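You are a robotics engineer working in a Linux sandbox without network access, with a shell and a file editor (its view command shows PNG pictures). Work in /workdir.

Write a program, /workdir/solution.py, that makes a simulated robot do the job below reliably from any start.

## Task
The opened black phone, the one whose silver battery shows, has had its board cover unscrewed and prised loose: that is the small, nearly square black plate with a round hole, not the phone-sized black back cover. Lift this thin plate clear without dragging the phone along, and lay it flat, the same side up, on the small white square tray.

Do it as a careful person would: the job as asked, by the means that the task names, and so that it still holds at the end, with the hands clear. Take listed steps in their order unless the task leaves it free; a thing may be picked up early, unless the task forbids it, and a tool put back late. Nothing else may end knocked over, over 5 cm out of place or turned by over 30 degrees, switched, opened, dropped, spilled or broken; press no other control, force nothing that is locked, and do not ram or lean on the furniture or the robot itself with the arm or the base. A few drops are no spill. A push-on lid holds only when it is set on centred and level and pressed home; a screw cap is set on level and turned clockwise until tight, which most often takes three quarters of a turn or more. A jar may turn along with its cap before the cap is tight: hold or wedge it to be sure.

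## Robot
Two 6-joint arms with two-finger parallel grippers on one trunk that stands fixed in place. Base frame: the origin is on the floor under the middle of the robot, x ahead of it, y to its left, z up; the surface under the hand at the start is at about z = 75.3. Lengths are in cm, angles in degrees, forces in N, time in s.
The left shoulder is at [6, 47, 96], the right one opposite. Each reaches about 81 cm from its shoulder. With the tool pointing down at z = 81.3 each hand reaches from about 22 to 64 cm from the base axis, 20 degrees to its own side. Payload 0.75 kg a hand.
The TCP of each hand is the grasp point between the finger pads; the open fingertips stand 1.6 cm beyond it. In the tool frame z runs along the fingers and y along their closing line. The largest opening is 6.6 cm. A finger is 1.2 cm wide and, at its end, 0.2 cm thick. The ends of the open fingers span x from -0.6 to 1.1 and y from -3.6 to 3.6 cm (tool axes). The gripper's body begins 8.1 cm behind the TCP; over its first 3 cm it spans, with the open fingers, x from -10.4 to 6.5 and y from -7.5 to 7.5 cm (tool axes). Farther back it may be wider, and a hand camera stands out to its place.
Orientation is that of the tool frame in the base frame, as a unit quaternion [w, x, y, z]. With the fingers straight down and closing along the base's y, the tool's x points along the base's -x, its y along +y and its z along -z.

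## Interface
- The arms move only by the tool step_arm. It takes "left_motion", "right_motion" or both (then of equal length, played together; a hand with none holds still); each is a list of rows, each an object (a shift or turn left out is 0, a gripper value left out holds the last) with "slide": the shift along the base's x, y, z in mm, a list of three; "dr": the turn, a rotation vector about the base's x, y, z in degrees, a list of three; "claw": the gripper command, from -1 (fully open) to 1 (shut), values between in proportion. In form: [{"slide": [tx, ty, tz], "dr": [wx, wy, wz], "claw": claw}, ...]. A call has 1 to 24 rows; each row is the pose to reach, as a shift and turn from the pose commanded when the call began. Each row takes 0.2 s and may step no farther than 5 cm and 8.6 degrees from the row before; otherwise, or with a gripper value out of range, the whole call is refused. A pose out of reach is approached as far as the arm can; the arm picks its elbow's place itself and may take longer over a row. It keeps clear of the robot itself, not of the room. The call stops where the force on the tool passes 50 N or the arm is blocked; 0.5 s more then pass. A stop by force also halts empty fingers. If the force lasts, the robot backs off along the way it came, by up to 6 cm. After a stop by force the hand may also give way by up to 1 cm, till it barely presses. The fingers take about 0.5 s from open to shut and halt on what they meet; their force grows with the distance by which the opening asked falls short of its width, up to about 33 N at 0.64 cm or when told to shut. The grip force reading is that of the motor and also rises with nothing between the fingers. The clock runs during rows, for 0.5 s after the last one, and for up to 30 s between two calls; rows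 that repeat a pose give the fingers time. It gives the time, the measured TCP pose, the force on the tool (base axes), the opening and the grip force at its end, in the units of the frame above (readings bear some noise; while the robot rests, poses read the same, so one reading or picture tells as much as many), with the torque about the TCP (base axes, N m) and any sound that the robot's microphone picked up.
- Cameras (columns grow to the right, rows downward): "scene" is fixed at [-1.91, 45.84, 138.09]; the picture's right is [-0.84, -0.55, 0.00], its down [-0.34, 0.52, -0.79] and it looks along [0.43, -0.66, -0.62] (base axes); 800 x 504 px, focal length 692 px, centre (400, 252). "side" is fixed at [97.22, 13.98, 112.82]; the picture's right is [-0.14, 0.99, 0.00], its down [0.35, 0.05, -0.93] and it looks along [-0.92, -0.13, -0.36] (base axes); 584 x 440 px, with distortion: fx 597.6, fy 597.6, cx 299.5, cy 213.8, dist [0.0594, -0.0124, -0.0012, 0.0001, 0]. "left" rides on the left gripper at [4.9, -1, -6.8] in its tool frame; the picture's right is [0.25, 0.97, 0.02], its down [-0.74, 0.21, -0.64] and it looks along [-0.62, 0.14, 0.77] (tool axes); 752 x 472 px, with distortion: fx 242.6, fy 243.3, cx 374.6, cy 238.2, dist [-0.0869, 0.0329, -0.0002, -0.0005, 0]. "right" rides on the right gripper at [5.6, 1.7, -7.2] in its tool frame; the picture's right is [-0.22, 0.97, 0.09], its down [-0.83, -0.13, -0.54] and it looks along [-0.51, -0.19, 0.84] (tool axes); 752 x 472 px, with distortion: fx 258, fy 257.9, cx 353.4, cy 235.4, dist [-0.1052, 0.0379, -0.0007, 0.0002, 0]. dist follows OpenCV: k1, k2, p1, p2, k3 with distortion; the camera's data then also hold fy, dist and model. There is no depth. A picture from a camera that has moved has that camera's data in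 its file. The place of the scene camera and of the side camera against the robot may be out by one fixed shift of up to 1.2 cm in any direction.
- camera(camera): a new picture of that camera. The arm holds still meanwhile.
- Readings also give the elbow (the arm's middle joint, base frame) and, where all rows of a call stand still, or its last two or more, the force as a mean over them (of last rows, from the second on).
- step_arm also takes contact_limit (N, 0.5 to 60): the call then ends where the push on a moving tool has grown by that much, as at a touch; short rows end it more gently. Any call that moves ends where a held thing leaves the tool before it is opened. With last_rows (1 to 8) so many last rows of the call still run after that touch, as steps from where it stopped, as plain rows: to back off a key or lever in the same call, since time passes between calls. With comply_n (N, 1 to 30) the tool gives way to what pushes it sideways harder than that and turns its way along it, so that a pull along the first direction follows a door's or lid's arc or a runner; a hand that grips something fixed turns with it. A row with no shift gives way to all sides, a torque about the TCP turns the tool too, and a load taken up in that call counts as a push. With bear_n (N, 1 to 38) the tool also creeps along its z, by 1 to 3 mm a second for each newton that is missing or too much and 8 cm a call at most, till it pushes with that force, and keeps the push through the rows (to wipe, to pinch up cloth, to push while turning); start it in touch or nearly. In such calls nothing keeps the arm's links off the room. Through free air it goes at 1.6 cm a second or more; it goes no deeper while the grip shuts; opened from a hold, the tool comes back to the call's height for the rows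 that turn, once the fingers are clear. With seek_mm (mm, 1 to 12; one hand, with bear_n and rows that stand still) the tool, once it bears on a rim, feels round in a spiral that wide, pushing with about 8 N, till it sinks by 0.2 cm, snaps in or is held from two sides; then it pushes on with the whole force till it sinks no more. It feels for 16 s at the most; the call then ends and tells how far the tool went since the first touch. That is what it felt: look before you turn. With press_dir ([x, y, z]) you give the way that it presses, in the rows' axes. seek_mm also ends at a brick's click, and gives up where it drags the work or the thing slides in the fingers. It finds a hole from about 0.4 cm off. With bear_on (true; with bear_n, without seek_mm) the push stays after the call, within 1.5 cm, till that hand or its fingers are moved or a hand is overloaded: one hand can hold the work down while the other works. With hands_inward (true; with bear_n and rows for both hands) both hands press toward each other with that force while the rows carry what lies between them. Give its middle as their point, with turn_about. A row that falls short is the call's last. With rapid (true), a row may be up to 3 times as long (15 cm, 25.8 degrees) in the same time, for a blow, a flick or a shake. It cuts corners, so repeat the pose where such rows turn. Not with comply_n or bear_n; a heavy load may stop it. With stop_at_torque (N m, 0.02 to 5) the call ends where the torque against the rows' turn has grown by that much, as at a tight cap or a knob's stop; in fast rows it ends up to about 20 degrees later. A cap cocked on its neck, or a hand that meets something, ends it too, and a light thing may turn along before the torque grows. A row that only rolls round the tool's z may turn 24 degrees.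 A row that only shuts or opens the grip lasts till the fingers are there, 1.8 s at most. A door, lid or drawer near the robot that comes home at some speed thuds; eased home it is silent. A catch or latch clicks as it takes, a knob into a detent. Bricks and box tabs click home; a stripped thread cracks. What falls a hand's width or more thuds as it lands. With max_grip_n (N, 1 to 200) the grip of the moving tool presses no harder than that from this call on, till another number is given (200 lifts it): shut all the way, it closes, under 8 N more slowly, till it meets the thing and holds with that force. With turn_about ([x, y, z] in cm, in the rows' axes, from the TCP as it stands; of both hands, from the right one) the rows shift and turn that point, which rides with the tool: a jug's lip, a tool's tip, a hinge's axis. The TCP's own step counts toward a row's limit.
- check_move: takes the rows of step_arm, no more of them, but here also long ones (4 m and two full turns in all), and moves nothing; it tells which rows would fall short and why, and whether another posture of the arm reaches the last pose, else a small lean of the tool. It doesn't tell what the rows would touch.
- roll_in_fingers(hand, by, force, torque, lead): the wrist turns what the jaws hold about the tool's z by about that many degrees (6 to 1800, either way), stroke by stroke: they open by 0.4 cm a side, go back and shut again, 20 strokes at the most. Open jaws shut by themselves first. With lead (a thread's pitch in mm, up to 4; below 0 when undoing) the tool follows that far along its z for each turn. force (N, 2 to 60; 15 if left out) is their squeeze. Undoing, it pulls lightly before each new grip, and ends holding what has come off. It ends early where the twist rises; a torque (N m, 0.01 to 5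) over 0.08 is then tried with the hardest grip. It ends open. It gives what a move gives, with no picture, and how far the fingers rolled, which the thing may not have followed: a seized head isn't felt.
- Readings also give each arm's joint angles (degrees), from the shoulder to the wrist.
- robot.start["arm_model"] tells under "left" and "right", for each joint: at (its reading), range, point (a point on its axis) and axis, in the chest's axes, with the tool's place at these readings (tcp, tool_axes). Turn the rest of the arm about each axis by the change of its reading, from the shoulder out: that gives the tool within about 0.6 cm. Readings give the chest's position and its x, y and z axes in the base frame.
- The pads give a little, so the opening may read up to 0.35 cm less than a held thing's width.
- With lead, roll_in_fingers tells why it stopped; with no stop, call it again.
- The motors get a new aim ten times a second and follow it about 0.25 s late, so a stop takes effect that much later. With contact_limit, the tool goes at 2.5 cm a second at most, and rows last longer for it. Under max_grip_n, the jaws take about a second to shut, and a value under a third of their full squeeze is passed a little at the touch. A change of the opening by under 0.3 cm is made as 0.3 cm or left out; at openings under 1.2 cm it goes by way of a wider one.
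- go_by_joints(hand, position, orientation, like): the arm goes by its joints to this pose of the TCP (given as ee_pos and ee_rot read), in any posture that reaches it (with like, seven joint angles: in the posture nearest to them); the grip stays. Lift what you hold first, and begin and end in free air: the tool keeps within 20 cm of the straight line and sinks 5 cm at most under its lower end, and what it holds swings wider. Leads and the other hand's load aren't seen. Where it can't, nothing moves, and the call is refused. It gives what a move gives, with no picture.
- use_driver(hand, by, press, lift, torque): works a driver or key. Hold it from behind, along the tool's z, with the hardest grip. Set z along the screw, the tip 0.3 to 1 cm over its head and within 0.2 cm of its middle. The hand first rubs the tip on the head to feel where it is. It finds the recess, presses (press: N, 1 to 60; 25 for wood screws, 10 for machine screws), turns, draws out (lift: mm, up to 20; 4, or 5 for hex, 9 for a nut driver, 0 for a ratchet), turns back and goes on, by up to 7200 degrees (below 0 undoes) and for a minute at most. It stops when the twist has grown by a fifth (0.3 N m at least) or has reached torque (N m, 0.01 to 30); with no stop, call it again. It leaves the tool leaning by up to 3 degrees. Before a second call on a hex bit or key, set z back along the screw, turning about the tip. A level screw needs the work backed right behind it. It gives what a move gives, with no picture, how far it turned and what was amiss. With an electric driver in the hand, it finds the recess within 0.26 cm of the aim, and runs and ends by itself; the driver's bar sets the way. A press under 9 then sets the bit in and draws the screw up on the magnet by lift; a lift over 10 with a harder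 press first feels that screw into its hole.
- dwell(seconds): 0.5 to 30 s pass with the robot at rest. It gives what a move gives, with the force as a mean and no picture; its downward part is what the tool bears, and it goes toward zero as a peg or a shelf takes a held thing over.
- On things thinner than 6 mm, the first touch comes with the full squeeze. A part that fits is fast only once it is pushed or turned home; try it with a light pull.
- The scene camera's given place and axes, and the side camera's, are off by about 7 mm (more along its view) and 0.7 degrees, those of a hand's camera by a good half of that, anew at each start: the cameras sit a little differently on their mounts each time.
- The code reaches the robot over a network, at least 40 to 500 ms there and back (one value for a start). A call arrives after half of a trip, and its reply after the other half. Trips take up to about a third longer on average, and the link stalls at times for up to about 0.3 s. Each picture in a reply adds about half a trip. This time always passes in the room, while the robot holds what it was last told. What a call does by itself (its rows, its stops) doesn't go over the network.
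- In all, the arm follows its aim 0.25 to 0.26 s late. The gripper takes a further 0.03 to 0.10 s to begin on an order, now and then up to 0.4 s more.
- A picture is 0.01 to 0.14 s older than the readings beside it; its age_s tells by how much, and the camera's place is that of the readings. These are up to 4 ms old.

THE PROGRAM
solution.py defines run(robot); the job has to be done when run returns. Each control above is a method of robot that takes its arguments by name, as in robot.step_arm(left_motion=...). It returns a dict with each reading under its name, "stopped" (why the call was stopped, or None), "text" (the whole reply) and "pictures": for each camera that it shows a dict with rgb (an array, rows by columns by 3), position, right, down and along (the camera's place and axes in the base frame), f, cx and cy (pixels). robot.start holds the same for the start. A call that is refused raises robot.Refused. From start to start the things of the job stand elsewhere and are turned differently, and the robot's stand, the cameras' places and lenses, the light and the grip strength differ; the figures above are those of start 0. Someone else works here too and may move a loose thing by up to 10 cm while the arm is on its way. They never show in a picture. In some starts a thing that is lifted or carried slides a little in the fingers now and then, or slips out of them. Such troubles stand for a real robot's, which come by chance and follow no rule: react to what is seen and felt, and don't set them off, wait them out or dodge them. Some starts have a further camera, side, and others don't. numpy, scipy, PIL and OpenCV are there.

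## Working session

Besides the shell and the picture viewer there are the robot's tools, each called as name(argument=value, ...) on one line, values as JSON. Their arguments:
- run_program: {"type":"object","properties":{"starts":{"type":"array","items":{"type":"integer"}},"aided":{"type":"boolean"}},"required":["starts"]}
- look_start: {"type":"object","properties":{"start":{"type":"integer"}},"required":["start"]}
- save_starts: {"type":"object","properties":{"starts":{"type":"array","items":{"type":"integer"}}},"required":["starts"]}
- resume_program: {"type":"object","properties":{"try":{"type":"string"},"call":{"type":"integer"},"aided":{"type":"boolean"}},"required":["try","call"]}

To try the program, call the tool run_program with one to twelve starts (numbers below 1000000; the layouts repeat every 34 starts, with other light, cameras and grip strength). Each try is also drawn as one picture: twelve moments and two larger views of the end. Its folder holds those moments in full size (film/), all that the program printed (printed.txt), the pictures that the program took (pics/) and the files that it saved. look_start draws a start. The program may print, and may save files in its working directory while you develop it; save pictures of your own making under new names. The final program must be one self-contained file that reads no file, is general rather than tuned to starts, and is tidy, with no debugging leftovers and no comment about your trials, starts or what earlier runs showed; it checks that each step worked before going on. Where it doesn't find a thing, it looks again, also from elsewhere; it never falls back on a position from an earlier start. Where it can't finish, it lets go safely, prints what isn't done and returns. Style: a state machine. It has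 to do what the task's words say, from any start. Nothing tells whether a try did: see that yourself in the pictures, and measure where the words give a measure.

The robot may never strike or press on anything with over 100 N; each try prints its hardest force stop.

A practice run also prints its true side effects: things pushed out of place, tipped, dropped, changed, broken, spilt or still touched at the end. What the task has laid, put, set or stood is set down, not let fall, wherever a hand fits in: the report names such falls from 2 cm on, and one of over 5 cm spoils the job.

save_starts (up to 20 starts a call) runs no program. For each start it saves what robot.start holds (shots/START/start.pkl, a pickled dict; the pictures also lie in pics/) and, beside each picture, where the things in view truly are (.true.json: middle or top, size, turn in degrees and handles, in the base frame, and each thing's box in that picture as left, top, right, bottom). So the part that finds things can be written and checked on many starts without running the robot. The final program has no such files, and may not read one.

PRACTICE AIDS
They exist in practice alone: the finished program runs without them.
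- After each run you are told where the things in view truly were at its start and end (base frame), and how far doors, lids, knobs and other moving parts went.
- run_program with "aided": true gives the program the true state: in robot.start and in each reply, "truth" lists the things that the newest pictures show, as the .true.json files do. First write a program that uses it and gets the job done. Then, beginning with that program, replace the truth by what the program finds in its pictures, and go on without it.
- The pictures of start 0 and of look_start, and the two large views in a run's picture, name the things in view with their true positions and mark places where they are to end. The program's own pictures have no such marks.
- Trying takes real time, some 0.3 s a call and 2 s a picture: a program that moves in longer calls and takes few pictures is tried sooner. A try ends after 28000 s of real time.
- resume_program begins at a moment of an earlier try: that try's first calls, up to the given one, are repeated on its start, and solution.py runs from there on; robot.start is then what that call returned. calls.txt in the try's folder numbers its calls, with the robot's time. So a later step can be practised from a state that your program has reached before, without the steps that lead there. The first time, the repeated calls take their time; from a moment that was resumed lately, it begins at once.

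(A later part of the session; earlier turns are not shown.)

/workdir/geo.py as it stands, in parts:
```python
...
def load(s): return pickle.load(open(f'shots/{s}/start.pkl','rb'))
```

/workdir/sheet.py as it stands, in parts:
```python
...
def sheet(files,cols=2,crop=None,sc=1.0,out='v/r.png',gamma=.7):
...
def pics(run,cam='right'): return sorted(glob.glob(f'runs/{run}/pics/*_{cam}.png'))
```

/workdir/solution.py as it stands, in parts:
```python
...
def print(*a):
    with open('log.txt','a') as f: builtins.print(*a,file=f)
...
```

```bash
cd /workdir && ls && cat src/a_head.py src/b_vision.py
```

```text
__pycache__
ba.py
ba2.py
ba3.py
build.sh
core.py
covertop.npy
devlib.txt
exp_head.txt
fing.py
fing2.py
geo.py
pics
poses0.pkl
poses1.pkl
runs
sheet.py
short.py
shots
solution.py
src
start0
t_coarse.py
t_j.py
t_marks.py
tools_tab.py
v
"""Lift the loose board cover off the opened phone and lay it on the white tray.

The plate is pinched across its short side with the very ends of the fingers.
The arm's readings are too coarse for that, so every fine move is steered by the
hand camera, which sees fingertips, plate, battery and tray in the same picture.
The hand leans about its closing line as far as the arm's reach demands.

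Lengths are in cm and angles in degrees. A pose is a 4 x 4 matrix.
"""
import itertools

import cv2
import numpy as np
from numpy.linalg import inv, norm
from scipy.ndimage import map_coordinates, maximum_filter
from scipy.optimize import least_squares
from scipy.spatial.transform import Rotation

UP = np.array([0.0, 0.0, 1.0])
DESK_GUESS = 75.3                 # only where the search begins; the cameras measure the height
PLATE_SIZE = (6.72, 5.25)
PLATE_THICKNESS = 0.12
LABEL_SIZE = (5.2, 6.05)          # the silver face of the battery
LABEL_BESIDE_PLATE = (-0.5, -6.19)
TRAY_SIZE = (7.8, 8.9)

# What shows on the plate's upper face, in the plate's frame (the battery lies toward -y):
# x, y, z, half size, and shapes (x offset, y offset, width, height or None if round, brightness).
SCREW_HOLE = [(0, 0, 0.38, None, 0.45), (0, 0, 0.22, None, 0.1)]
MARKS = [
    (-0.12, -1.36, 0.02, 0.8, [(0, 0, 1.27, None, 1), (-0.66, 0, 0.2, 0.45, 1),
                               (0.03, 0, 0.52, 0.48, 0.25), (0.03, -0.07, 0.48, 0.32, 0.85)]),
    (-2.075, -1.24, 0.04, 0.33, [(0, 0, 0.41, 0.32, 0.9)]),
    (-1.515, -1.515, 0.04, 0.48, [(0, 0, 0.35, 0.76, 0.65)]),
    (-2.18, 2.23, 0.02, 0.36, [(x, 0, 0.15, 0.41, 0.8) for x in (-0.12, 0.12)]),
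    (1.91, 2.23, 0.02, 0.45, [(x, 0, 0.15, 0.41, 0.8) for x in (-0.25, 0, 0.25)]),
    (0.275, 1.57, 0.0, 0.25, [(0, 0, 0.2, None, 0.7)]),
    (0.76, -2.215, 0.0, 0.3, [(0, 0.09, 0.15, 0.17, 0.5), (0, -0.07, 0.3, 0.17, 0.5)]),
    (-2.06, 0.77, 0.055, 0.48, [(0, 0, 0.82, None, 0.1), (0, 0, 0.6, None, 0.38)]),
    (-2.06, -0.32, 0.055, 0.38, [(0, 0, 0.62, None, 0.1), (0, 0, 0.47, None, 0.42)]),
    (-2.80, 2.265, 0.0, 0.28, SCREW_HOLE),
    (0.37, 2.265, 0.0, 0.28, SCREW_HOLE),
    (2.755, 2.265, 0.0, 0.28, SCREW_HOLE),
    (2.76, 0.43, 0.0, 0.28, SCREW_HOLE),
    (2.96, -2.30, 0.0, 0.28, SCREW_HOLE),
    (0.18, -2.30, 0.0, 0.28, SCREW_HOLE),
    (-2.99, -2.30, 0.0, 0.28, SCREW_HOLE),
    (-3.0, 0.43, 0.0, 0.28, SCREW_HOLE),
]
RING = np.array(MARKS[0][:2])
BLACK = 0.22

TIP_X = (0.88, -0.18)             # the corners of a fingertip, in the tool frame
TIP_Z = 1.6


# ---------------------------------------------------------------- geometry

def frame(rotation=np.eye(3), origin=(0, 0, 0)):
    pose = np.eye(4)
    pose[:3, :3], pose[:3, 3] = rotation, origin
    return pose


def turn(vector):
    return Rotation.from_rotvec(vector, degrees=True).as_matrix()


def turn_vector(rotation):
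    return Rotation.from_matrix(rotation[:3, :3]).as_rotvec(degrees=True)


def flat(x, y, z=0.0, yaw=0.0):
    return frame(turn(UP * yaw), (x, y, z))


def apply(pose, points):
    return np.asarray(points, float) @ pose[:3, :3].T + pose[:3, 3]


def unit(vectors):
    return vectors / norm(vectors, axis=-1, keepdims=True)


def yaw_of(pose):
    return np.degrees(np.arctan2(pose[1, 0], pose[0, 0]))


def tilt_of(pose):
    return np.degrees(np.arccos(np.clip(pose[2, 2], -1, 1)))


def wrap(angle, period=360.0):
    return (angle + period / 2) % period - period / 2


def grid(half_x, half_y, per_cm):
    """Points of the plane z = 0, rows along y and columns along x."""
    nx, ny = round(half_x * per_cm), round(half_y * per_cm)
    x, y = np.meshgrid(np.arange(-nx, nx + 1), np.arange(-ny, ny + 1))
    return np.stack([x, y, 0 * x], -1) / per_cm


# ---------------------------------------------------------------- vision

def blur(image, sigma):
    return cv2.GaussianBlur(np.float32(image), (0, 0), sigma)


def sample(image, pixels):
    """The image at these (column, row) places; NaN outside it."""
    return map_coordinates(image, [pixels[..., 1], pixels[..., 0]], order=1, cval=np.nan)


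def peaks(score, spacing, count):
    """(row, column) of the highest local maxima."""
    spots = np.argwhere((score == maximum_filter(score, spacing)) & (score > 0))
    return spots[np.argsort(-score[tuple(spots.T)])[:count]]


class View:
    """One picture and its camera. Points are given in the frame that `pose` is given in."""

    def __init__(self, picture, reference=np.eye(4)):
        self.grey = np.float32(picture["rgb"]).mean(2)
        axes = np.array([picture["right"], picture["down"], picture["along"]]).T
        self.pose = inv(reference) @ frame(Rotation.from_matrix(axes).as_matrix(), picture["position"])
        self.focal = np.array([picture["f"], picture.get("fy", picture["f"])])
        self.centre = np.array([picture["cx"], picture["cy"]]) - 0.5
        self.distortion = picture.get("dist", (0, 0, 0, 0, 0))

    def pixels(self, points):
        seen = apply(inv(self.pose), points)
        depth = np.maximum(seen[..., 2], 1e-3)
        x, y = seen[..., 0] / depth, seen[..., 1] / depth
        k1, k2, p1, p2, k3 = self.distortion
        r2 = x * x + y * y
        radial = 1 + r2 * (k1 + r2 * (k2 + r2 * k3))
        bent = np.stack([x * radial + 2 * p1 * x * y + p2 * (r2 + 2 * x * x),
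                         y * radial + p1 * (r2 + 2 * y * y) + 2 * p2 * x * y], -1)
        in_lens = r2 < 2 * np.sum((self.centre / self.focal) ** 2)
        return np.where(in_lens[..., None], bent * self.focal + self.centre, -99.0)

    def pixels_per_cm(self, point):
        return self.focal[0] / max(apply(inv(self.pose), point)[2], 3.0)

    def top_view(self, plane, half_x, half_y, per_cm):
        """The picture redrawn as seen square on to a plane; NaN where it shows nothing."""
        shrink = self.pixels_per_cm(plane[:3, 3]) / per_cm
        smooth = blur(self.grey, np.clip(0.4 * shrink, 0.3, 2.0))
        return sample(smooth, self.pixels(apply(plane, grid(half_x, half_y, per_cm))))


def draw_plate(points, on_phone=False):
    """How bright the plate, and the battery beside it, are at points of the plate's frame."""
    shapes = [(x + dx, y + dy, *rest) for x, y, _, _, parts in MARKS for dx, dy, *rest in parts]
    if on_phone:
        shapes.append((*LABEL_BESIDE_PLATE, *LABEL_SIZE, 1))
    image = np.full(points.shape[:-1], BLACK, np.float32)
    pixel = points[0, 1, 0] - points[0, 0, 0]
    for x, y, width, height, brightness in shapes:
        dx, dy = abs(points[..., 0] - x), abs(points[..., 1] - y)
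        inside = width / 2 - np.hypot(dx, dy) if height is None else np.minimum(width / 2 - dx, height / 2 - dy)
        image += np.clip(0.5 + inside / pixel, 0, 1) * (brightness - image)
    return image


def search_plate(view, plane, reach, on_phone):
    """Rough poses of the plate within reach of the plane's origin, as (score, pose), best first."""
    per_cm = 8
    top = view.top_view(plane, reach, reach, per_cm)
    filled = np.nan_to_num(top, nan=255.0)
    radius = norm(grid(1.2, 1.2, per_cm), axis=-1)
    ring, around = [cv2.filter2D(filled, -1, np.float32(mask / mask.sum()))
                    for mask in (radius < 0.55, (radius > 0.85) & (radius < 1.2))]
    points = grid(3.1, 3.9, per_cm) + (0, -1.5, 0) if on_phone else grid(3.1, 2.45, per_cm)
    pattern = blur(draw_plate(points, on_phone), 1.5)[::2, ::2].ravel()
    offsets = (points[::2, ::2, :2] - RING).reshape(-1, 2)
    trials = list(itertools.product(range(0, 360, 5), (0.9, 1.0, 1.1)))
    spread = np.array([offsets @ turn(UP * yaw)[:2, :2].T * size * per_cm for yaw, size in trials])
    smooth, found = blur(top, 1.1), []
    for row, column in peaks((ring - 1.4 * around) / (ring + 30), 9, 25):
        seen = sample(smooth, spread + (column, row))
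        shown = np.isfinite(seen)
        count = shown.sum(1, keepdims=True) + 1e-6
        a, b = [(v - (v * shown).sum(1, keepdims=True) / count) * shown for v in (np.nan_to_num(seen), pattern)]
        score = (a * b).sum(1) / (norm(a, axis=1) * norm(b, axis=1) + 1e-6) * (shown.mean(1) > 0.9)
        yaw, size = trials[score.argmax()]
        pose = plane @ flat(column / per_cm - reach, row / per_cm - reach, 0, yaw)
        found.append((score.max(), pose @ flat(*-RING), size))
    return sorted(found, key=lambda item: -item[0])


def solve_pose(pose, misfit, up, slack):
    """The pose near `pose` with the least pixel misfit and a z within about `slack` degrees of `up`."""
    def moved(change):
        return pose @ frame(turn(10 * change[3:]), change[:3])

    def residuals(change):
        trial = moved(change)
        error = misfit(trial).ravel()
        softened = np.sign(error) * np.sqrt(np.log1p((error / 0.4) ** 2))
        return np.r_[softened, np.degrees(np.cross(trial[:3, 2], up)) / slack, change[:3] / 5]

    return moved(least_squares(residuals, np.zeros(6), max_nfev=40).x)


def fit_plate(view, pose, up=UP, slack=4.0):
    """The plate's exact pose from the marks on its face, or None if too few of them match."""
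    per_cm, half = 30, 4.5
    drawing = draw_plate(grid(half, half, per_cm))
    for play in (15, 7, 4):
        sharpness = view.pixels_per_cm(pose[:3, 3])
        pattern = blur(drawing, 0.9 * per_cm / sharpness)
        top = np.nan_to_num(view.top_view(pose, half, half, per_cm))
        marks, seen = [], []
        for x, y, z, size, _ in MARKS:
            column, row, n = round((x + half) * per_cm), round((y + half) * per_cm), round(size * per_cm)
            match = cv2.matchTemplate(
                top[row - n - play:row + n + play + 1, column - n - play:column + n + play + 1],
                pattern[row - n:row + n + 1, column - n:column + n + 1], cv2.TM_CCOEFF_NORMED)
            _, best, _, (i, j) = cv2.minMaxLoc(match)
            if best > 0.6 and 0 < i < 2 * play and 0 < j < 2 * play:
                di, dj = [(c - a) / (2 * (2 * b - a - c) + 1e-9)
                          for a, b, c in (match[j, i - 1:i + 2], match[j - 1:j + 2, i])]
                marks.append((x, y, z))
                seen.append((x + (i + di - play) / per_cm, y + (j + dj - play) / per_cm, 0))
        if len(marks) < 6:
            return None
        seen = view.pixels(apply(pose, seen))
        pose = solve_pose(pose, lambda trial: view.pixels(apply(trial, marks)) - seen, up, slack)
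    agreeing = norm(view.pixels(apply(pose, marks)) - seen, axis=1) < 1.2
    fit_plate.info = (marks, seen, agreeing)
    return pose if agreeing.sum() >= 7 else None


def search_rectangle(view, plane, reach, size):
    """Rough poses of a bright rectangle on a darker ground, as (score, pose), best first."""
    per_cm = 4
    top = view.top_view(plane, reach, reach, per_cm)
    if np.isnan(top).all():
        return []
    top = np.nan_to_num(top, nan=np.nanmedian(top))
    points = grid(7.5, 7.5, per_cm)
    yaws, scores = range(0, 180, 6), []
    for yaw in yaws:
        beyond = np.max(abs(points @ turn(UP * yaw))[..., :2] - np.array(size) / 2, axis=-1)
        face, border = [np.float32(mask / mask.sum()) for mask in (beyond < -0.3, (beyond > 0.2) & (beyond < 0.9))]
        rim = np.float32((beyond < -0.2) & (beyond > -0.9))
        mean, ground = cv2.filter2D(top, -1, face), cv2.filter2D(top, -1, border)
        uneven = np.sqrt(np.maximum(cv2.filter2D(top * top, -1, face) - mean * mean, 0))
        scores.append((cv2.filter2D(top, -1, rim / rim.sum()) - ground - 0.7 * uneven) / (mean + 40))
    best, which = np.max(scores, 0), np.argmax(scores, 0)
    return [(best[row, column],
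             plane @ flat(column / per_cm - reach, row / per_cm - reach, 0, yaws[which[row, column]]))
            for row, column in peaks(best, 4 * per_cm, 4)]


def find_edges(view, image, points, outward, play, either_way=False):
    """The sharpest fall in brightness within `play` cm of each point, going outward.

    Gives its pixel, the unit direction of the search in the picture, and the brightness before and after it.
    """
    start = view.pixels(points)
    way = view.pixels(points + 0.01 * outward) - start + 1e-9
    limit = np.clip(norm(way, axis=1) * 100 * play, 2.5, 30)
    way, steps = unit(way), np.arange(-33, 33.01, 0.25)
    profile = sample(image, start[:, None] + steps[:, None] * way[:, None])
    fall = np.nan_to_num(np.roll(profile, 3, 1) - np.roll(profile, -3, 1))
    fall = abs(fall) if either_way else fall
    index = np.where(abs(steps) <= limit[:, None], fall, -1e9).argmax(1)
    rows = np.arange(len(start))
    near = index[:, None] + np.arange(-6, 7)
    weight = np.maximum(fall[rows[:, None], near] - 0.5 * fall[rows, index][:, None], 1e-6)
    offset = (weight * steps[near]).sum(1) / weight.sum(1)
    before, after = np.nan_to_num([profile[rows, index - 9], profile[rows, index + 9]])
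    return start + offset[:, None] * way, before * (after > 0), after * (before > 0)


def across(view, points, along):
    """Unit normals, in the picture, of the lines that run through the points in these directions."""
    way = unit(view.pixels(points + 0.01 * along) - view.pixels(points) + 1e-9)
    return np.stack([way[:, 1], -way[:, 0]], -1)


def fit_rectangle(view, pose, size, plays, up=UP, slack=4.0):
    """The exact pose of a bright rectangle, and the share of each of its sides that shows."""
    outward = np.repeat([[1.0, 0, 0], [-1, 0, 0], [0, 1, 0], [0, -1, 0]], 24, axis=0)
    along = np.cross(UP, outward)
    outline = (outward + along * np.tile(np.linspace(-0.86, 0.86, 24), 4)[:, None]) * (*size, 0) / 2
    image = blur(view.grey, 0.6)
    for play in plays:
        points = apply(pose, outline)
        edge, inner, outer = find_edges(view, image, points, outward @ pose[:3, :3].T, play)
        normal = across(view, points, along @ pose[:3, :3].T)
        clear = (inner > 1.3 * outer + 10) & (inner > 0.55 * np.percentile(inner, 85))
        if clear.sum() < 20:
            return pose, np.zeros(4)

        def misfit(trial):
            return ((view.pixels(apply(trial, outline)) - edge) * normal).sum(1) * clear

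        pose = solve_pose(pose, misfit, up, slack)
    return pose, (clear & (abs(misfit(pose)) < 0.8)).reshape(4, -1).mean(1)


def finger_outline(opening):
    """Points on the outline of both fingers' ends and its direction there, in the tool frame."""
    points, along = [], []
    for side in (-1, 1):
        near, far = [np.array([x, side * opening / 2, TIP_Z]) for x in TIP_X]
        for corner, way, steps in ((near, far - near, np.linspace(0.2, 0.8, 12)),
                                   (far, (-0.327, 0.084 * side, -1), np.linspace(0.25, 3, 20)),
                                   (near, (0.172, 0.515 * side, -1), np.linspace(0.2, 1.5, 16))):
            points += [corner + step * np.array(way) for step in steps]
            along += [way] * len(steps)
    return np.array(points), unit(np.array(along))


def fit_fingers(views, opening):
    """Where the fingers show against where they are read, as a pose in the tool frame, or None.

    The views are of one hand camera, in the tool frame, with the jaws at the same opening.
    """
    points, along = finger_outline(opening)
    camera = views[0]
    normal = across(camera, points, along)
    sight = unit((0, 0, TIP_Z) - camera.pose[:3, 3])
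    aside = unit(np.cross((0, 1, 0), sight))
    steps = np.arange(-1, 1.01, 0.05)
    shifts = np.array(list(itertools.product(steps, steps, np.arange(-1.5, 1.51, 0.15))))
    shifts = shifts @ np.array([aside, np.cross(sight, aside), sight])
    places = np.rint(camera.pixels(points + shifts[:, None])).astype(int)
    columns, rows = np.moveaxis(np.clip(places, 0, np.array(camera.grey.shape[::-1]) - 1), -1, 0)
    images, score = [blur(view.grey, 0.9) for view in views], 0
    for image in images:
        down, right = [slope[rows, columns] for slope in np.gradient(image)]
        step = abs(right * normal[:, 0] + down * normal[:, 1])
        score = score + (step / (step + 2 * abs(right * normal[:, 1] - down * normal[:, 0]) + 2)).mean(1)
    rough = points + shifts[score.argmax()]
    sideways = unit(np.cross(along, rough - camera.pose[:3, 3]))
    edge, before, after = map(np.array, zip(*[find_edges(camera, image, rough, sideways, 0.08, True)
                                              for image in images]))
    clear = abs(before - after) > 8

    def offset(change):
        return frame(turn(change[3:]), change[:3])

    def misfit(change):
        return ((camera.pixels(apply(offset(change), points)) - edge) * normal).sum(-1) * clear

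    change = least_squares(lambda c: np.r_[misfit(c).ravel(), 2 * c[3:]], np.r_[shifts[score.argmax()], 0, 0, 0],
                           loss="soft_l1", f_scale=0.4).x
    shown = (clear & (abs(misfit(change)) < 0.8)).any(0).reshape(2, -1).mean(1)
    fit_fingers.info = (change, shown)
    return offset(change) if shown.min() > 0.7 else None
```

```bash
cd /workdir && cat src/c_find.py src/d_arm.py exp_head.txt build.sh short.py sheet.py geo.py; ls runs
```

```text
def find_plate(view, plane, reach, on_phone, up=UP):
    """The plate's exact pose in a close view, or None."""
    for score, pose, size in search_plate(view, plane, reach, on_phone)[:3]:
        if score > 0.6:
            eye = view.pose[:3, 3]
            pose = fit_plate(view, frame(pose[:3, :3], eye + (pose[:3, 3] - eye) / size), up)
            if pose is not None:
                return pose
    return None


def find_label(view, plate):
    """The pose of the battery's face next to this plate, or None if the plate lies elsewhere."""
    usual = plate @ flat(*LABEL_BESIDE_PLATE, -PLATE_THICKNESS)
    for guess in [usual] + [pose for _, pose in search_rectangle(view, plate, 12, LABEL_SIZE)[:2]]:
        pose, sides = fit_rectangle(view, guess, LABEL_SIZE, (0.45, 0.2, 0.1), plate[:3, 2], 2.0)
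        if sides.min() > 0.15 and sides.mean() > 0.55 and abs((inv(pose) @ plate)[2, 3] - PLATE_THICKNESS) < 0.4:
            return pose
    return None


def find_tray(view, plane, reach):
    """The tray's pose, or None."""
    found = []
    for score, guess in search_rectangle(view, plane, reach, TRAY_SIZE):
        if score > 0.12:
            pose, sides = fit_rectangle(view, guess, TRAY_SIZE, (1.0, 0.4, 0.15), plane[:3, 2])
            distances = [norm(p[:3, 3] - view.pose[:3, 3]) for p in (pose, guess)]
            if sides.mean() > 0.55 and np.sort(sides)[1] > 0.3 and abs(np.log(distances[0] / distances[1])) < 0.16:
                found.append((sides.mean() + score, pose))
    return max(found, key=lambda item: item[0])[1] if found else None


# ---------------------------------------------------------------- the arms

class Arm:
    """One arm: its kinematics, its latest readings and its moves."""

    JOINTS = [0, 1, 3, 4, 5, 6]

    def __init__(self, robot, name):
        self.robot, self.name = robot, name
        model = robot.start["arm_model"][name]
        chest = frame(np.transpose(robot.start["chest axes"]), robot.start["chest position"])
        self.home = np.array(model["at"])[self.JOINTS]
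        self.limits = np.array(model["range"])[self.JOINTS]
        self.pivots = apply(chest, model["point"])[self.JOINTS]
        self.axes = unit(np.array(model["axis"])[self.JOINTS] @ chest[:3, :3].T)
        self.home_pose = chest @ frame(np.transpose(model["tool_axes"]), model["tcp"])
        self.shoulder = self.pivots[1]
        self.full_opening = robot.start[name + "_grip_width"]
        self.read(robot.start)

    def read(self, reply):
        w, *xyz = reply[self.name + "_ee_rot"]
        self.pose = frame(Rotation.from_quat([*xyz, w]).as_matrix(), reply[self.name + "_ee_pos"])
        self.joints = np.array(reply[self.name + "_joint angles"])[self.JOINTS]
        self.opening = reply[self.name + "_grip_width"]
        self.stopped = reply["stopped"]
        self.reply = reply

    def forward(self, joints):
        """The tool's pose and the Jacobian at these joint angles."""
        chain, axes, pivots = np.eye(4), [], []
        for rotation, axis, pivot in zip(turn(self.axes * (joints - self.home)[:, None]), self.axes, self.pivots):
            axes.append(chain[:3, :3] @ axis)
            pivots.append(apply(chain, pivot))
            chain = chain @ frame(rotation, pivot - rotation @ pivot)
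        pose = chain @ self.home_pose
        return pose, np.vstack([np.cross(axes, pose[:3, 3] - np.array(pivots)).T, np.transpose(axes)])

    def inverse(self, pose, joints):
        """The joint angles for this pose that lie nearest to the given ones, or None."""
        weight = np.array([1, 1, 1, 20, 20, 20])
        for _ in range(40):
            reached, jacobian = self.forward(joints)
            error = weight * np.r_[pose[:3, 3] - reached[:3, 3], np.radians(turn_vector(pose @ inv(reached)))]
            if norm(error) < 0.02:
                return joints
            jacobian = weight[:, None] * jacobian
            step = np.degrees(np.linalg.solve(jacobian.T @ jacobian + 0.5 * np.eye(6), jacobian.T @ error))
            joints = joints + step * min(1, 20 / abs(step).max())
        return None

    def play(self, poses, opening=None, **options):
        """Go through these poses, one a row. They are taken relative to the pose now read."""
        origin = self.pose
        for first in range(0, len(poses), 24):
            rows = []
            for pose in poses[first:first + 24]:
                row = {"slide": (10 * (pose[:3, 3] - origin[:3, 3])).tolist(),
                       "dr": turn_vector(pose @ inv(origin)).tolist()}
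                if opening is not None:
                    row["claw"] = float(np.clip(1 - 2 * opening / self.full_opening, -1, 1))
                rows.append(row)
            self.read(self.robot.step_arm(**{self.name + "_motion": rows}, **options))
            if self.stopped:
                return
            origin = pose

    def move(self, goal, pace=1.0, **options):
        """Go straight to the goal, at most `pace` cm a row, and let the arm settle."""
        shift, spin = goal[:3, 3] - self.pose[:3, 3], turn_vector(goal @ inv(self.pose))
        rows = int(max(norm(shift) / pace, norm(spin) / 5)) + 1
        shares = np.r_[np.arange(1, rows + 1) / rows, 1]
        self.play([frame(turn(s * spin) @ self.pose[:3, :3], self.pose[:3, 3] + s * shift) for s in shares], **options)

    def shift(self, by, pace=1.0, **options):
        self.move(flat(*by) @ self.pose, pace, **options)

    def jaws(self, opening, rows=3, **options):
        self.play([self.pose] * rows, opening, **options)
import sys,pickle;sys.path.insert(0,'/workdir')
from core import *
import core
np.set_printoptions(precision=2,suppress=True,linewidth=200)
def grip_pose(flip,lean):
    R=turn(UP*flip)@np.diag([1.,-1,-1])@turn((0,lean,0))
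    return frame(R,-R@(np.interp(lean,(-6,6),TIP_X),0,TIP_Z))
def level(n): return frame(Rotation.align_vectors([UP],[n])[0].as_matrix())
class X:
    def __init__(s,robot,h):
        s.r=robot;s.a=Arm(robot,h);s.fv=[View(robot.start['pictures'][h],s.a.pose)];s.off=np.eye(4);s.plate=None
    def pic(s,cal=False):
        p=s.r.camera(camera=s.a.name)['pictures'][s.a.name]
        if cal:
            s.fv.append(View(p,s.a.pose));o=fit_fingers(s.fv,s.a.opening);print('fingers',*fit_fingers.info)
            if o is not None:s.off=o
        return View(p)
    def see(s,tag,cal=False,on=True):
        v=s.pic(cal);p=fit_plate(v,s.plate,s.plate[:3,2])
        if p is None:p=find_plate(v,s.plate,12,on)
        if p is None: print(tag,'NO PLATE');return
        s.plate=p;lb=find_label(v,p) if on else None
        if lb is None: s.sup=p@flat(0,0,-PLATE_THICKNESS)
        else:
            r=inv(lb)@p;s.sup=lb@flat(*r[:2,3],0,yaw_of(r))
        s.tool=s.a.pose@s.off;T=inv(s.sup)@s.tool
        tips=np.array([[apply(T,(x,sg*s.a.opening/2,TIP_Z)) for x in TIP_X] for sg in(-1,1)]);tips=np.array([t[t[:,2].argmin()] for t in tips]);tips=tips[np.argsort(tips[:,1])]
        s.tips=tips;r=inv(s.sup)@p;h=inv(s.tool)@p
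        print(f"{tag} t{s.a.reply['clock']} bat",tips[0],'top',tips[1],'lean %.1f'%np.degrees(np.arcsin(T[2,0])),'| pl z%.2f'%r[2,3],turn_vector(r)[:2].round(1),'n',fit_plate.info[2].sum(),'lb',None if lb is None else (inv(p)@lb)[:2,3],'F',np.round(s.a.reply[s.a.name+'_contact_force']),'w',s.a.opening,s.a.reply[s.a.name+'_grip_force'],s.a.stopped or '')
    def servo(s,G,h,dy=0,roll=0):
        lv=level(s.sup[:3,2]);goal=lv@s.sup@frame(turn((roll,0,0)),(0,dy,h))@G;cur=lv@s.tool
        s.a.move(frame(goal[:3,:3]@cur[:3,:3].T@s.a.pose[:3,:3],s.a.pose[:3,3]+goal[:3,3]-cur[:3,3]),0.7)
import builtins
def print(*a):
    with open('log.txt','a') as f: builtins.print(*a,file=f)
def setup(robot,minlean=0,lim=58.7):
    T={t['name']:t for t in robot.start['truth']}
    c=T['board cover'];P=flat(*c['centre'],c['yaw'])
    L=Arm(robot,'left');L.move(frame(L.pose[:3,:3],(32,47,105)),3)
    x=X(robot,'right');a=x.a;x.plate=P
    for lean in range(minlean,45):
        G=grip_pose(0,lean)
        if norm(apply(P@G,(0,0,-20))-a.shoulder)<lim:break
    print('lean',lean)
    a.move(P@flat(-12,0,7)@G,2.5);x.pic(True)
    a.move(P@flat(-4,0,6)@G,2.5);x.see('hover',True);print(a.joints)
    return x,a,G
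def touch(x,G,z0,dy,roll,n=4):
    for h in (1.2,.7,.5): x.servo(G,z0+h,dy,roll);x.see(f'h{h}')
    x.a.shift((0,0,z0-x.tips[:,2].min()));x.see('down')
    for i in range(n-1):
        x.a.shift((0,0,-.3));x.see('down')
cat /workdir/src/*.py > /workdir/core.py
import re,sys
L=open(f'runs/{sys.argv[1]}/log.txt').read().split('\n')
for i,l in enumerate(L):
    if len(sys.argv)>2 and (l.startswith('h') and not l.startswith('h0.5')): continue
    l=re.sub(r'\| pl.*? n ','n',l);l=re.sub(r' t[\d.]+ bat','',l);l=re.sub(r' lb (None|\[.*?\])','',l);l=re.sub(r' w .*','',l);print(re.sub(r' +',' ',l).replace('[ ','[').replace('. ',' ').replace('.]',']').replace(' top ',''))
import cv2,numpy as np,sys,glob
def sheet(files,cols=2,crop=None,sc=1.0,out='v/r.png',gamma=.7):
    ims=[]
    for f in files:
        im=cv2.resize(cv2.imread(f),(752,472))
        if crop: im=im[crop[1]:crop[3],crop[0]:crop[2]]
        im=cv2.resize(im,None,fx=sc,fy=sc,interpolation=cv2.INTER_CUBIC if sc>1 else cv2.INTER_AREA);im=((im/255)**gamma*255).astype(np.uint8)
        cv2.putText(im,f.split('/')[1]+' '+f.split('/')[-1][:-4],(4,14),0,.45,(0,255,255),1);ims.append(im)
    while len(ims)%cols: ims.append(0*ims[0])
    cv2.imwrite(out,np.vstack([np.hstack(ims[i:i+cols]) for i in range(0,len(ims),cols)]))
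def pics(run,cam='right'): return sorted(glob.glob(f'runs/{run}/pics/*_{cam}.png'))
import numpy as np, cv2, pickle
from tools_tab import truth
def project(p,X):
    X=np.asarray(X,float)
    R=np.array([p['right'],p['down'],p['along']]); c=(X-np.array(p['position']))@R.T
    x=c[...,0]/c[...,2]; y=c[...,1]/c[...,2]
    if 'dist' in p:
        k1,k2,p1,p2,k3=p['dist']; r2=x*x+y*y; g=1+k1*r2+k2*r2**2+k3*r2**3
        x,y=x*g+2*p1*x*y+p2*(r2+2*x*x), y*g+p1*(r2+2*y*y)+2*p2*x*y
    return np.stack([p['f']*x+p['cx'],p.get('fy',p['f'])*y+p['cy']],-1)
def rect(p,c,yaw,w,h,res):
    a=np.radians(yaw); ex=np.array([np.cos(a),np.sin(a),0]); ey=np.array([-np.sin(a),np.cos(a),0])
    u=(np.arange(int(w*res))+.5)/res-w/2; v=h/2-(np.arange(int(h*res))+.5)/res
    X=np.array(c)+u[None,:,None]*ex+v[:,None,None]*ey
    m=project(p,X).astype(np.float32)-0.5
    return cv2.remap(p['rgb'],m[...,0],m[...,1],cv2.INTER_CUBIC)
def load(s): return pickle.load(open(f'shots/{s}/start.pkl','rb'))
003_start0
004_start17
005_start0
005_start17
006_start0
006_start15
006_start17
006_start7
```

```bash
cd /workdir && cat solution.py | sed -n '/^def run/,$p'; for r in 006_start0 006_start15 006_start17 006_start7; do echo == $r; cat runs/$r/log.txt | cut -c1-200 | grep -n -B1 -A1 "NO PLATE"; ls runs/$r/pics | grep png | wc -l; done; python3 -c "
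import pickle
s=pickle.load(open('shots/0/start.pkl','rb'))
print(s.keys()); print(s['arm_model']['right'])"
```

```text
def run(robot):
    x,a,G=setup(robot)
    a.jaws(6.0)
    G2=flat(-5.5,0)@G
    for roll in (3,-2):
        print('TABLE roll',roll);touch(x,G2,-.7,0,roll);a.shift((0,0,4.5));x.see('up')
    for dy,roll in ((.15,-3),(-.22,-3),(0,2)):
        print('PHONE',dy,roll);x.servo(G,2.2,dy,roll);x.see('h');touch(x,G,0,dy,roll);a.shift((0,0,4));x.see('up')
== 006_start0
52-down t102.5 bat [-0.08 -3.1   0.01] top [-0.07  2.86  0.17] lean 13.4 | pl z0.12 [0. 0.] n 16 lb None F [-18. -24.  12.] w 5.97 0.1 
53:up NO PLATE
49
== 006_start15
3-fingers [-0.14  0.14 -0.44 -0.25 -0.02 -0.25] [1. 1.]
4:hover NO PLATE
5-[ 58.   47.   59.4  -0.3  73.9 149.1]
6
== 006_start17
32-down t69.0 bat [ 0.21 -2.98  0.29] top [ 0.19  2.99 -0.05] lean 27.8 | pl z0.12 [ 0. -0.] n 17 lb None F [4. 7. 5.] w 5.98 0.1 
33:up NO PLATE
34-PHONE -0.22 -3
35:h NO PLATE
36-h1.2 t76.7 bat [-0.36 -3.08  3.57] top [-0.16  2.89  3.37] lean 23.6 | pl z0.12 [-0.3 -0.2] n 16 lb [-0.5  -6.19] F [-3. -7. -7.] w 5.98 0.2 
--
52-down t110.6 bat [ 0.05 -3.07 -0.11] top [0.05 2.91 0.03] lean 27.7 | pl z0.12 [-0. -0.] n 17 lb None F [ -8. -17.  11.] w 5.98 0.1 
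53:up NO PLATE
49
== 006_start7
32-down t49.7 bat [-0.18 -2.93  0.26] top [-0.15  3.06 -0.06] lean 38.5 | pl z0.12 [0. 0.] n 17 lb None F [-3. -7.  9.] w 6.0 0.2 
33:up NO PLATE
34-PHONE -0.22 -3
--
52-down t77.4 bat [-0.11 -2.87 -0.05] top [-0.16  3.11  0.23] lean 38.2 | pl z0.12 [-0.  0.] n 17 lb None F [-12. -22.  12.] w 5.99 0.1 
53:up NO PLATE
49
dict_keys(['stopped', 'text', 'clock', 'left_ee_pos', 'left_ee_rot', 'left_contact_force', 'left_ft_torque', 'left_grip_width', 'left_grip_force', 'left_joint angles', 'left_elbow', 'right_ee_pos', 'right_ee_rot', 'right_contact_force', 'right_ft_torque', 'right_grip_width', 'right_grip_force', 'right_joint angles', 'right_elbow', 'chest position', 'chest axes', 'pictures', 'arm_model'])
{'at': [44.35, 23.94, 0.0, 80.59, -0.06, 76.33, 44.31], 'range': [[-175.0, 175.0], [-104.0, 70.0], [0.0, 0.0], [2.0, 178.0], [-175.0, 175.0], [-105.0, 126.0], [-175.0, 175.0]], 'point': [[6.0, -47.0, -4.8], [6.0, -47.0, 0.0], [6.0, -47.0, 0.0], [18.6, -34.69, 25.0], [32.44, -21.15, 19.98], [39.36, -14.39, 17.48], [39.26, -14.5, 7.0]], 'axis': [[0.0, 0.0, 1.0], [-0.699, 0.7151, 0.0], [0.0, 0.0, 0.0], [-0.699, 0.7151, 0.0], [0.6922, 0.6767, -0.2509], [-0.6992, 0.7149, -0.0011], [-0.01, -0.0113, -0.9999]], 'slides': [False, False, False, False, False, False, False], 'tcp': [39.17, -14.61, -2.5], 'tool_axes': [[-1.0, -0.0001, 0.0092], [-0.0002, 0.9999, -0.0113], [-0.0092, -0.0113, -0.9999]]}
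```

View /workdir/start0/pics/000_scene.png

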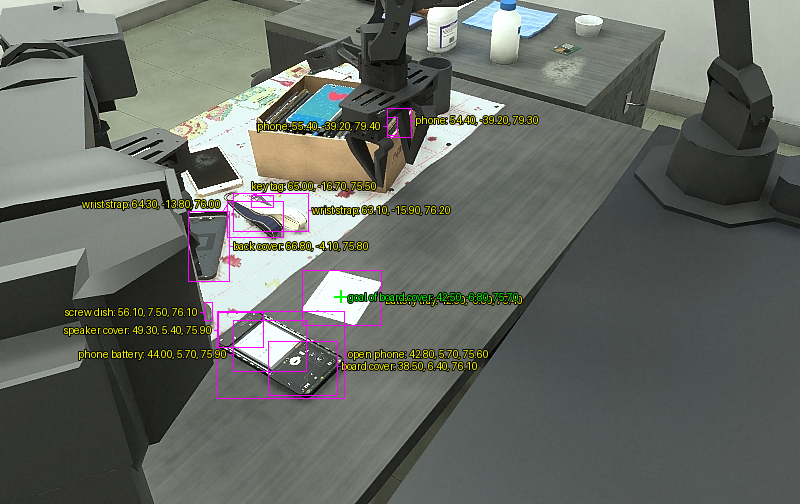

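```bash
cd /workdir && python3 -c "
from sheet import *
print(pics('006_start15'), pics('006_start0')[-2:])
sheet(pics('006_start15')[-2:]+pics('006_start0')[-2:]+pics('006_start7')[-2:],2,sc=0.8)"; tail -3 runs/006_start0/calls.txt | cut -c1-300; cat runs/006_start15/log.txt
```

```text
['runs/006_start15/pics/000_right.png', 'runs/006_start15/pics/004_right.png', 'runs/006_start15/pics/006_right.png'] ['runs/006_start0/pics/106_right.png', 'runs/006_start0/pics/109_right.png']
90 102.8 s camera
91 105.2 s step_arm
92 105.5 s camera
lean 0
fingers [-0.14  0.14 -0.44 -0.18 -0.01 -0.19] [1. 1.]
fingers [-0.14  0.14 -0.44 -0.25 -0.02 -0.25] [1. 1.]
hover NO PLATE
[ 58.   47.   59.4  -0.3  73.9 149.1]
TABLE roll 3
```

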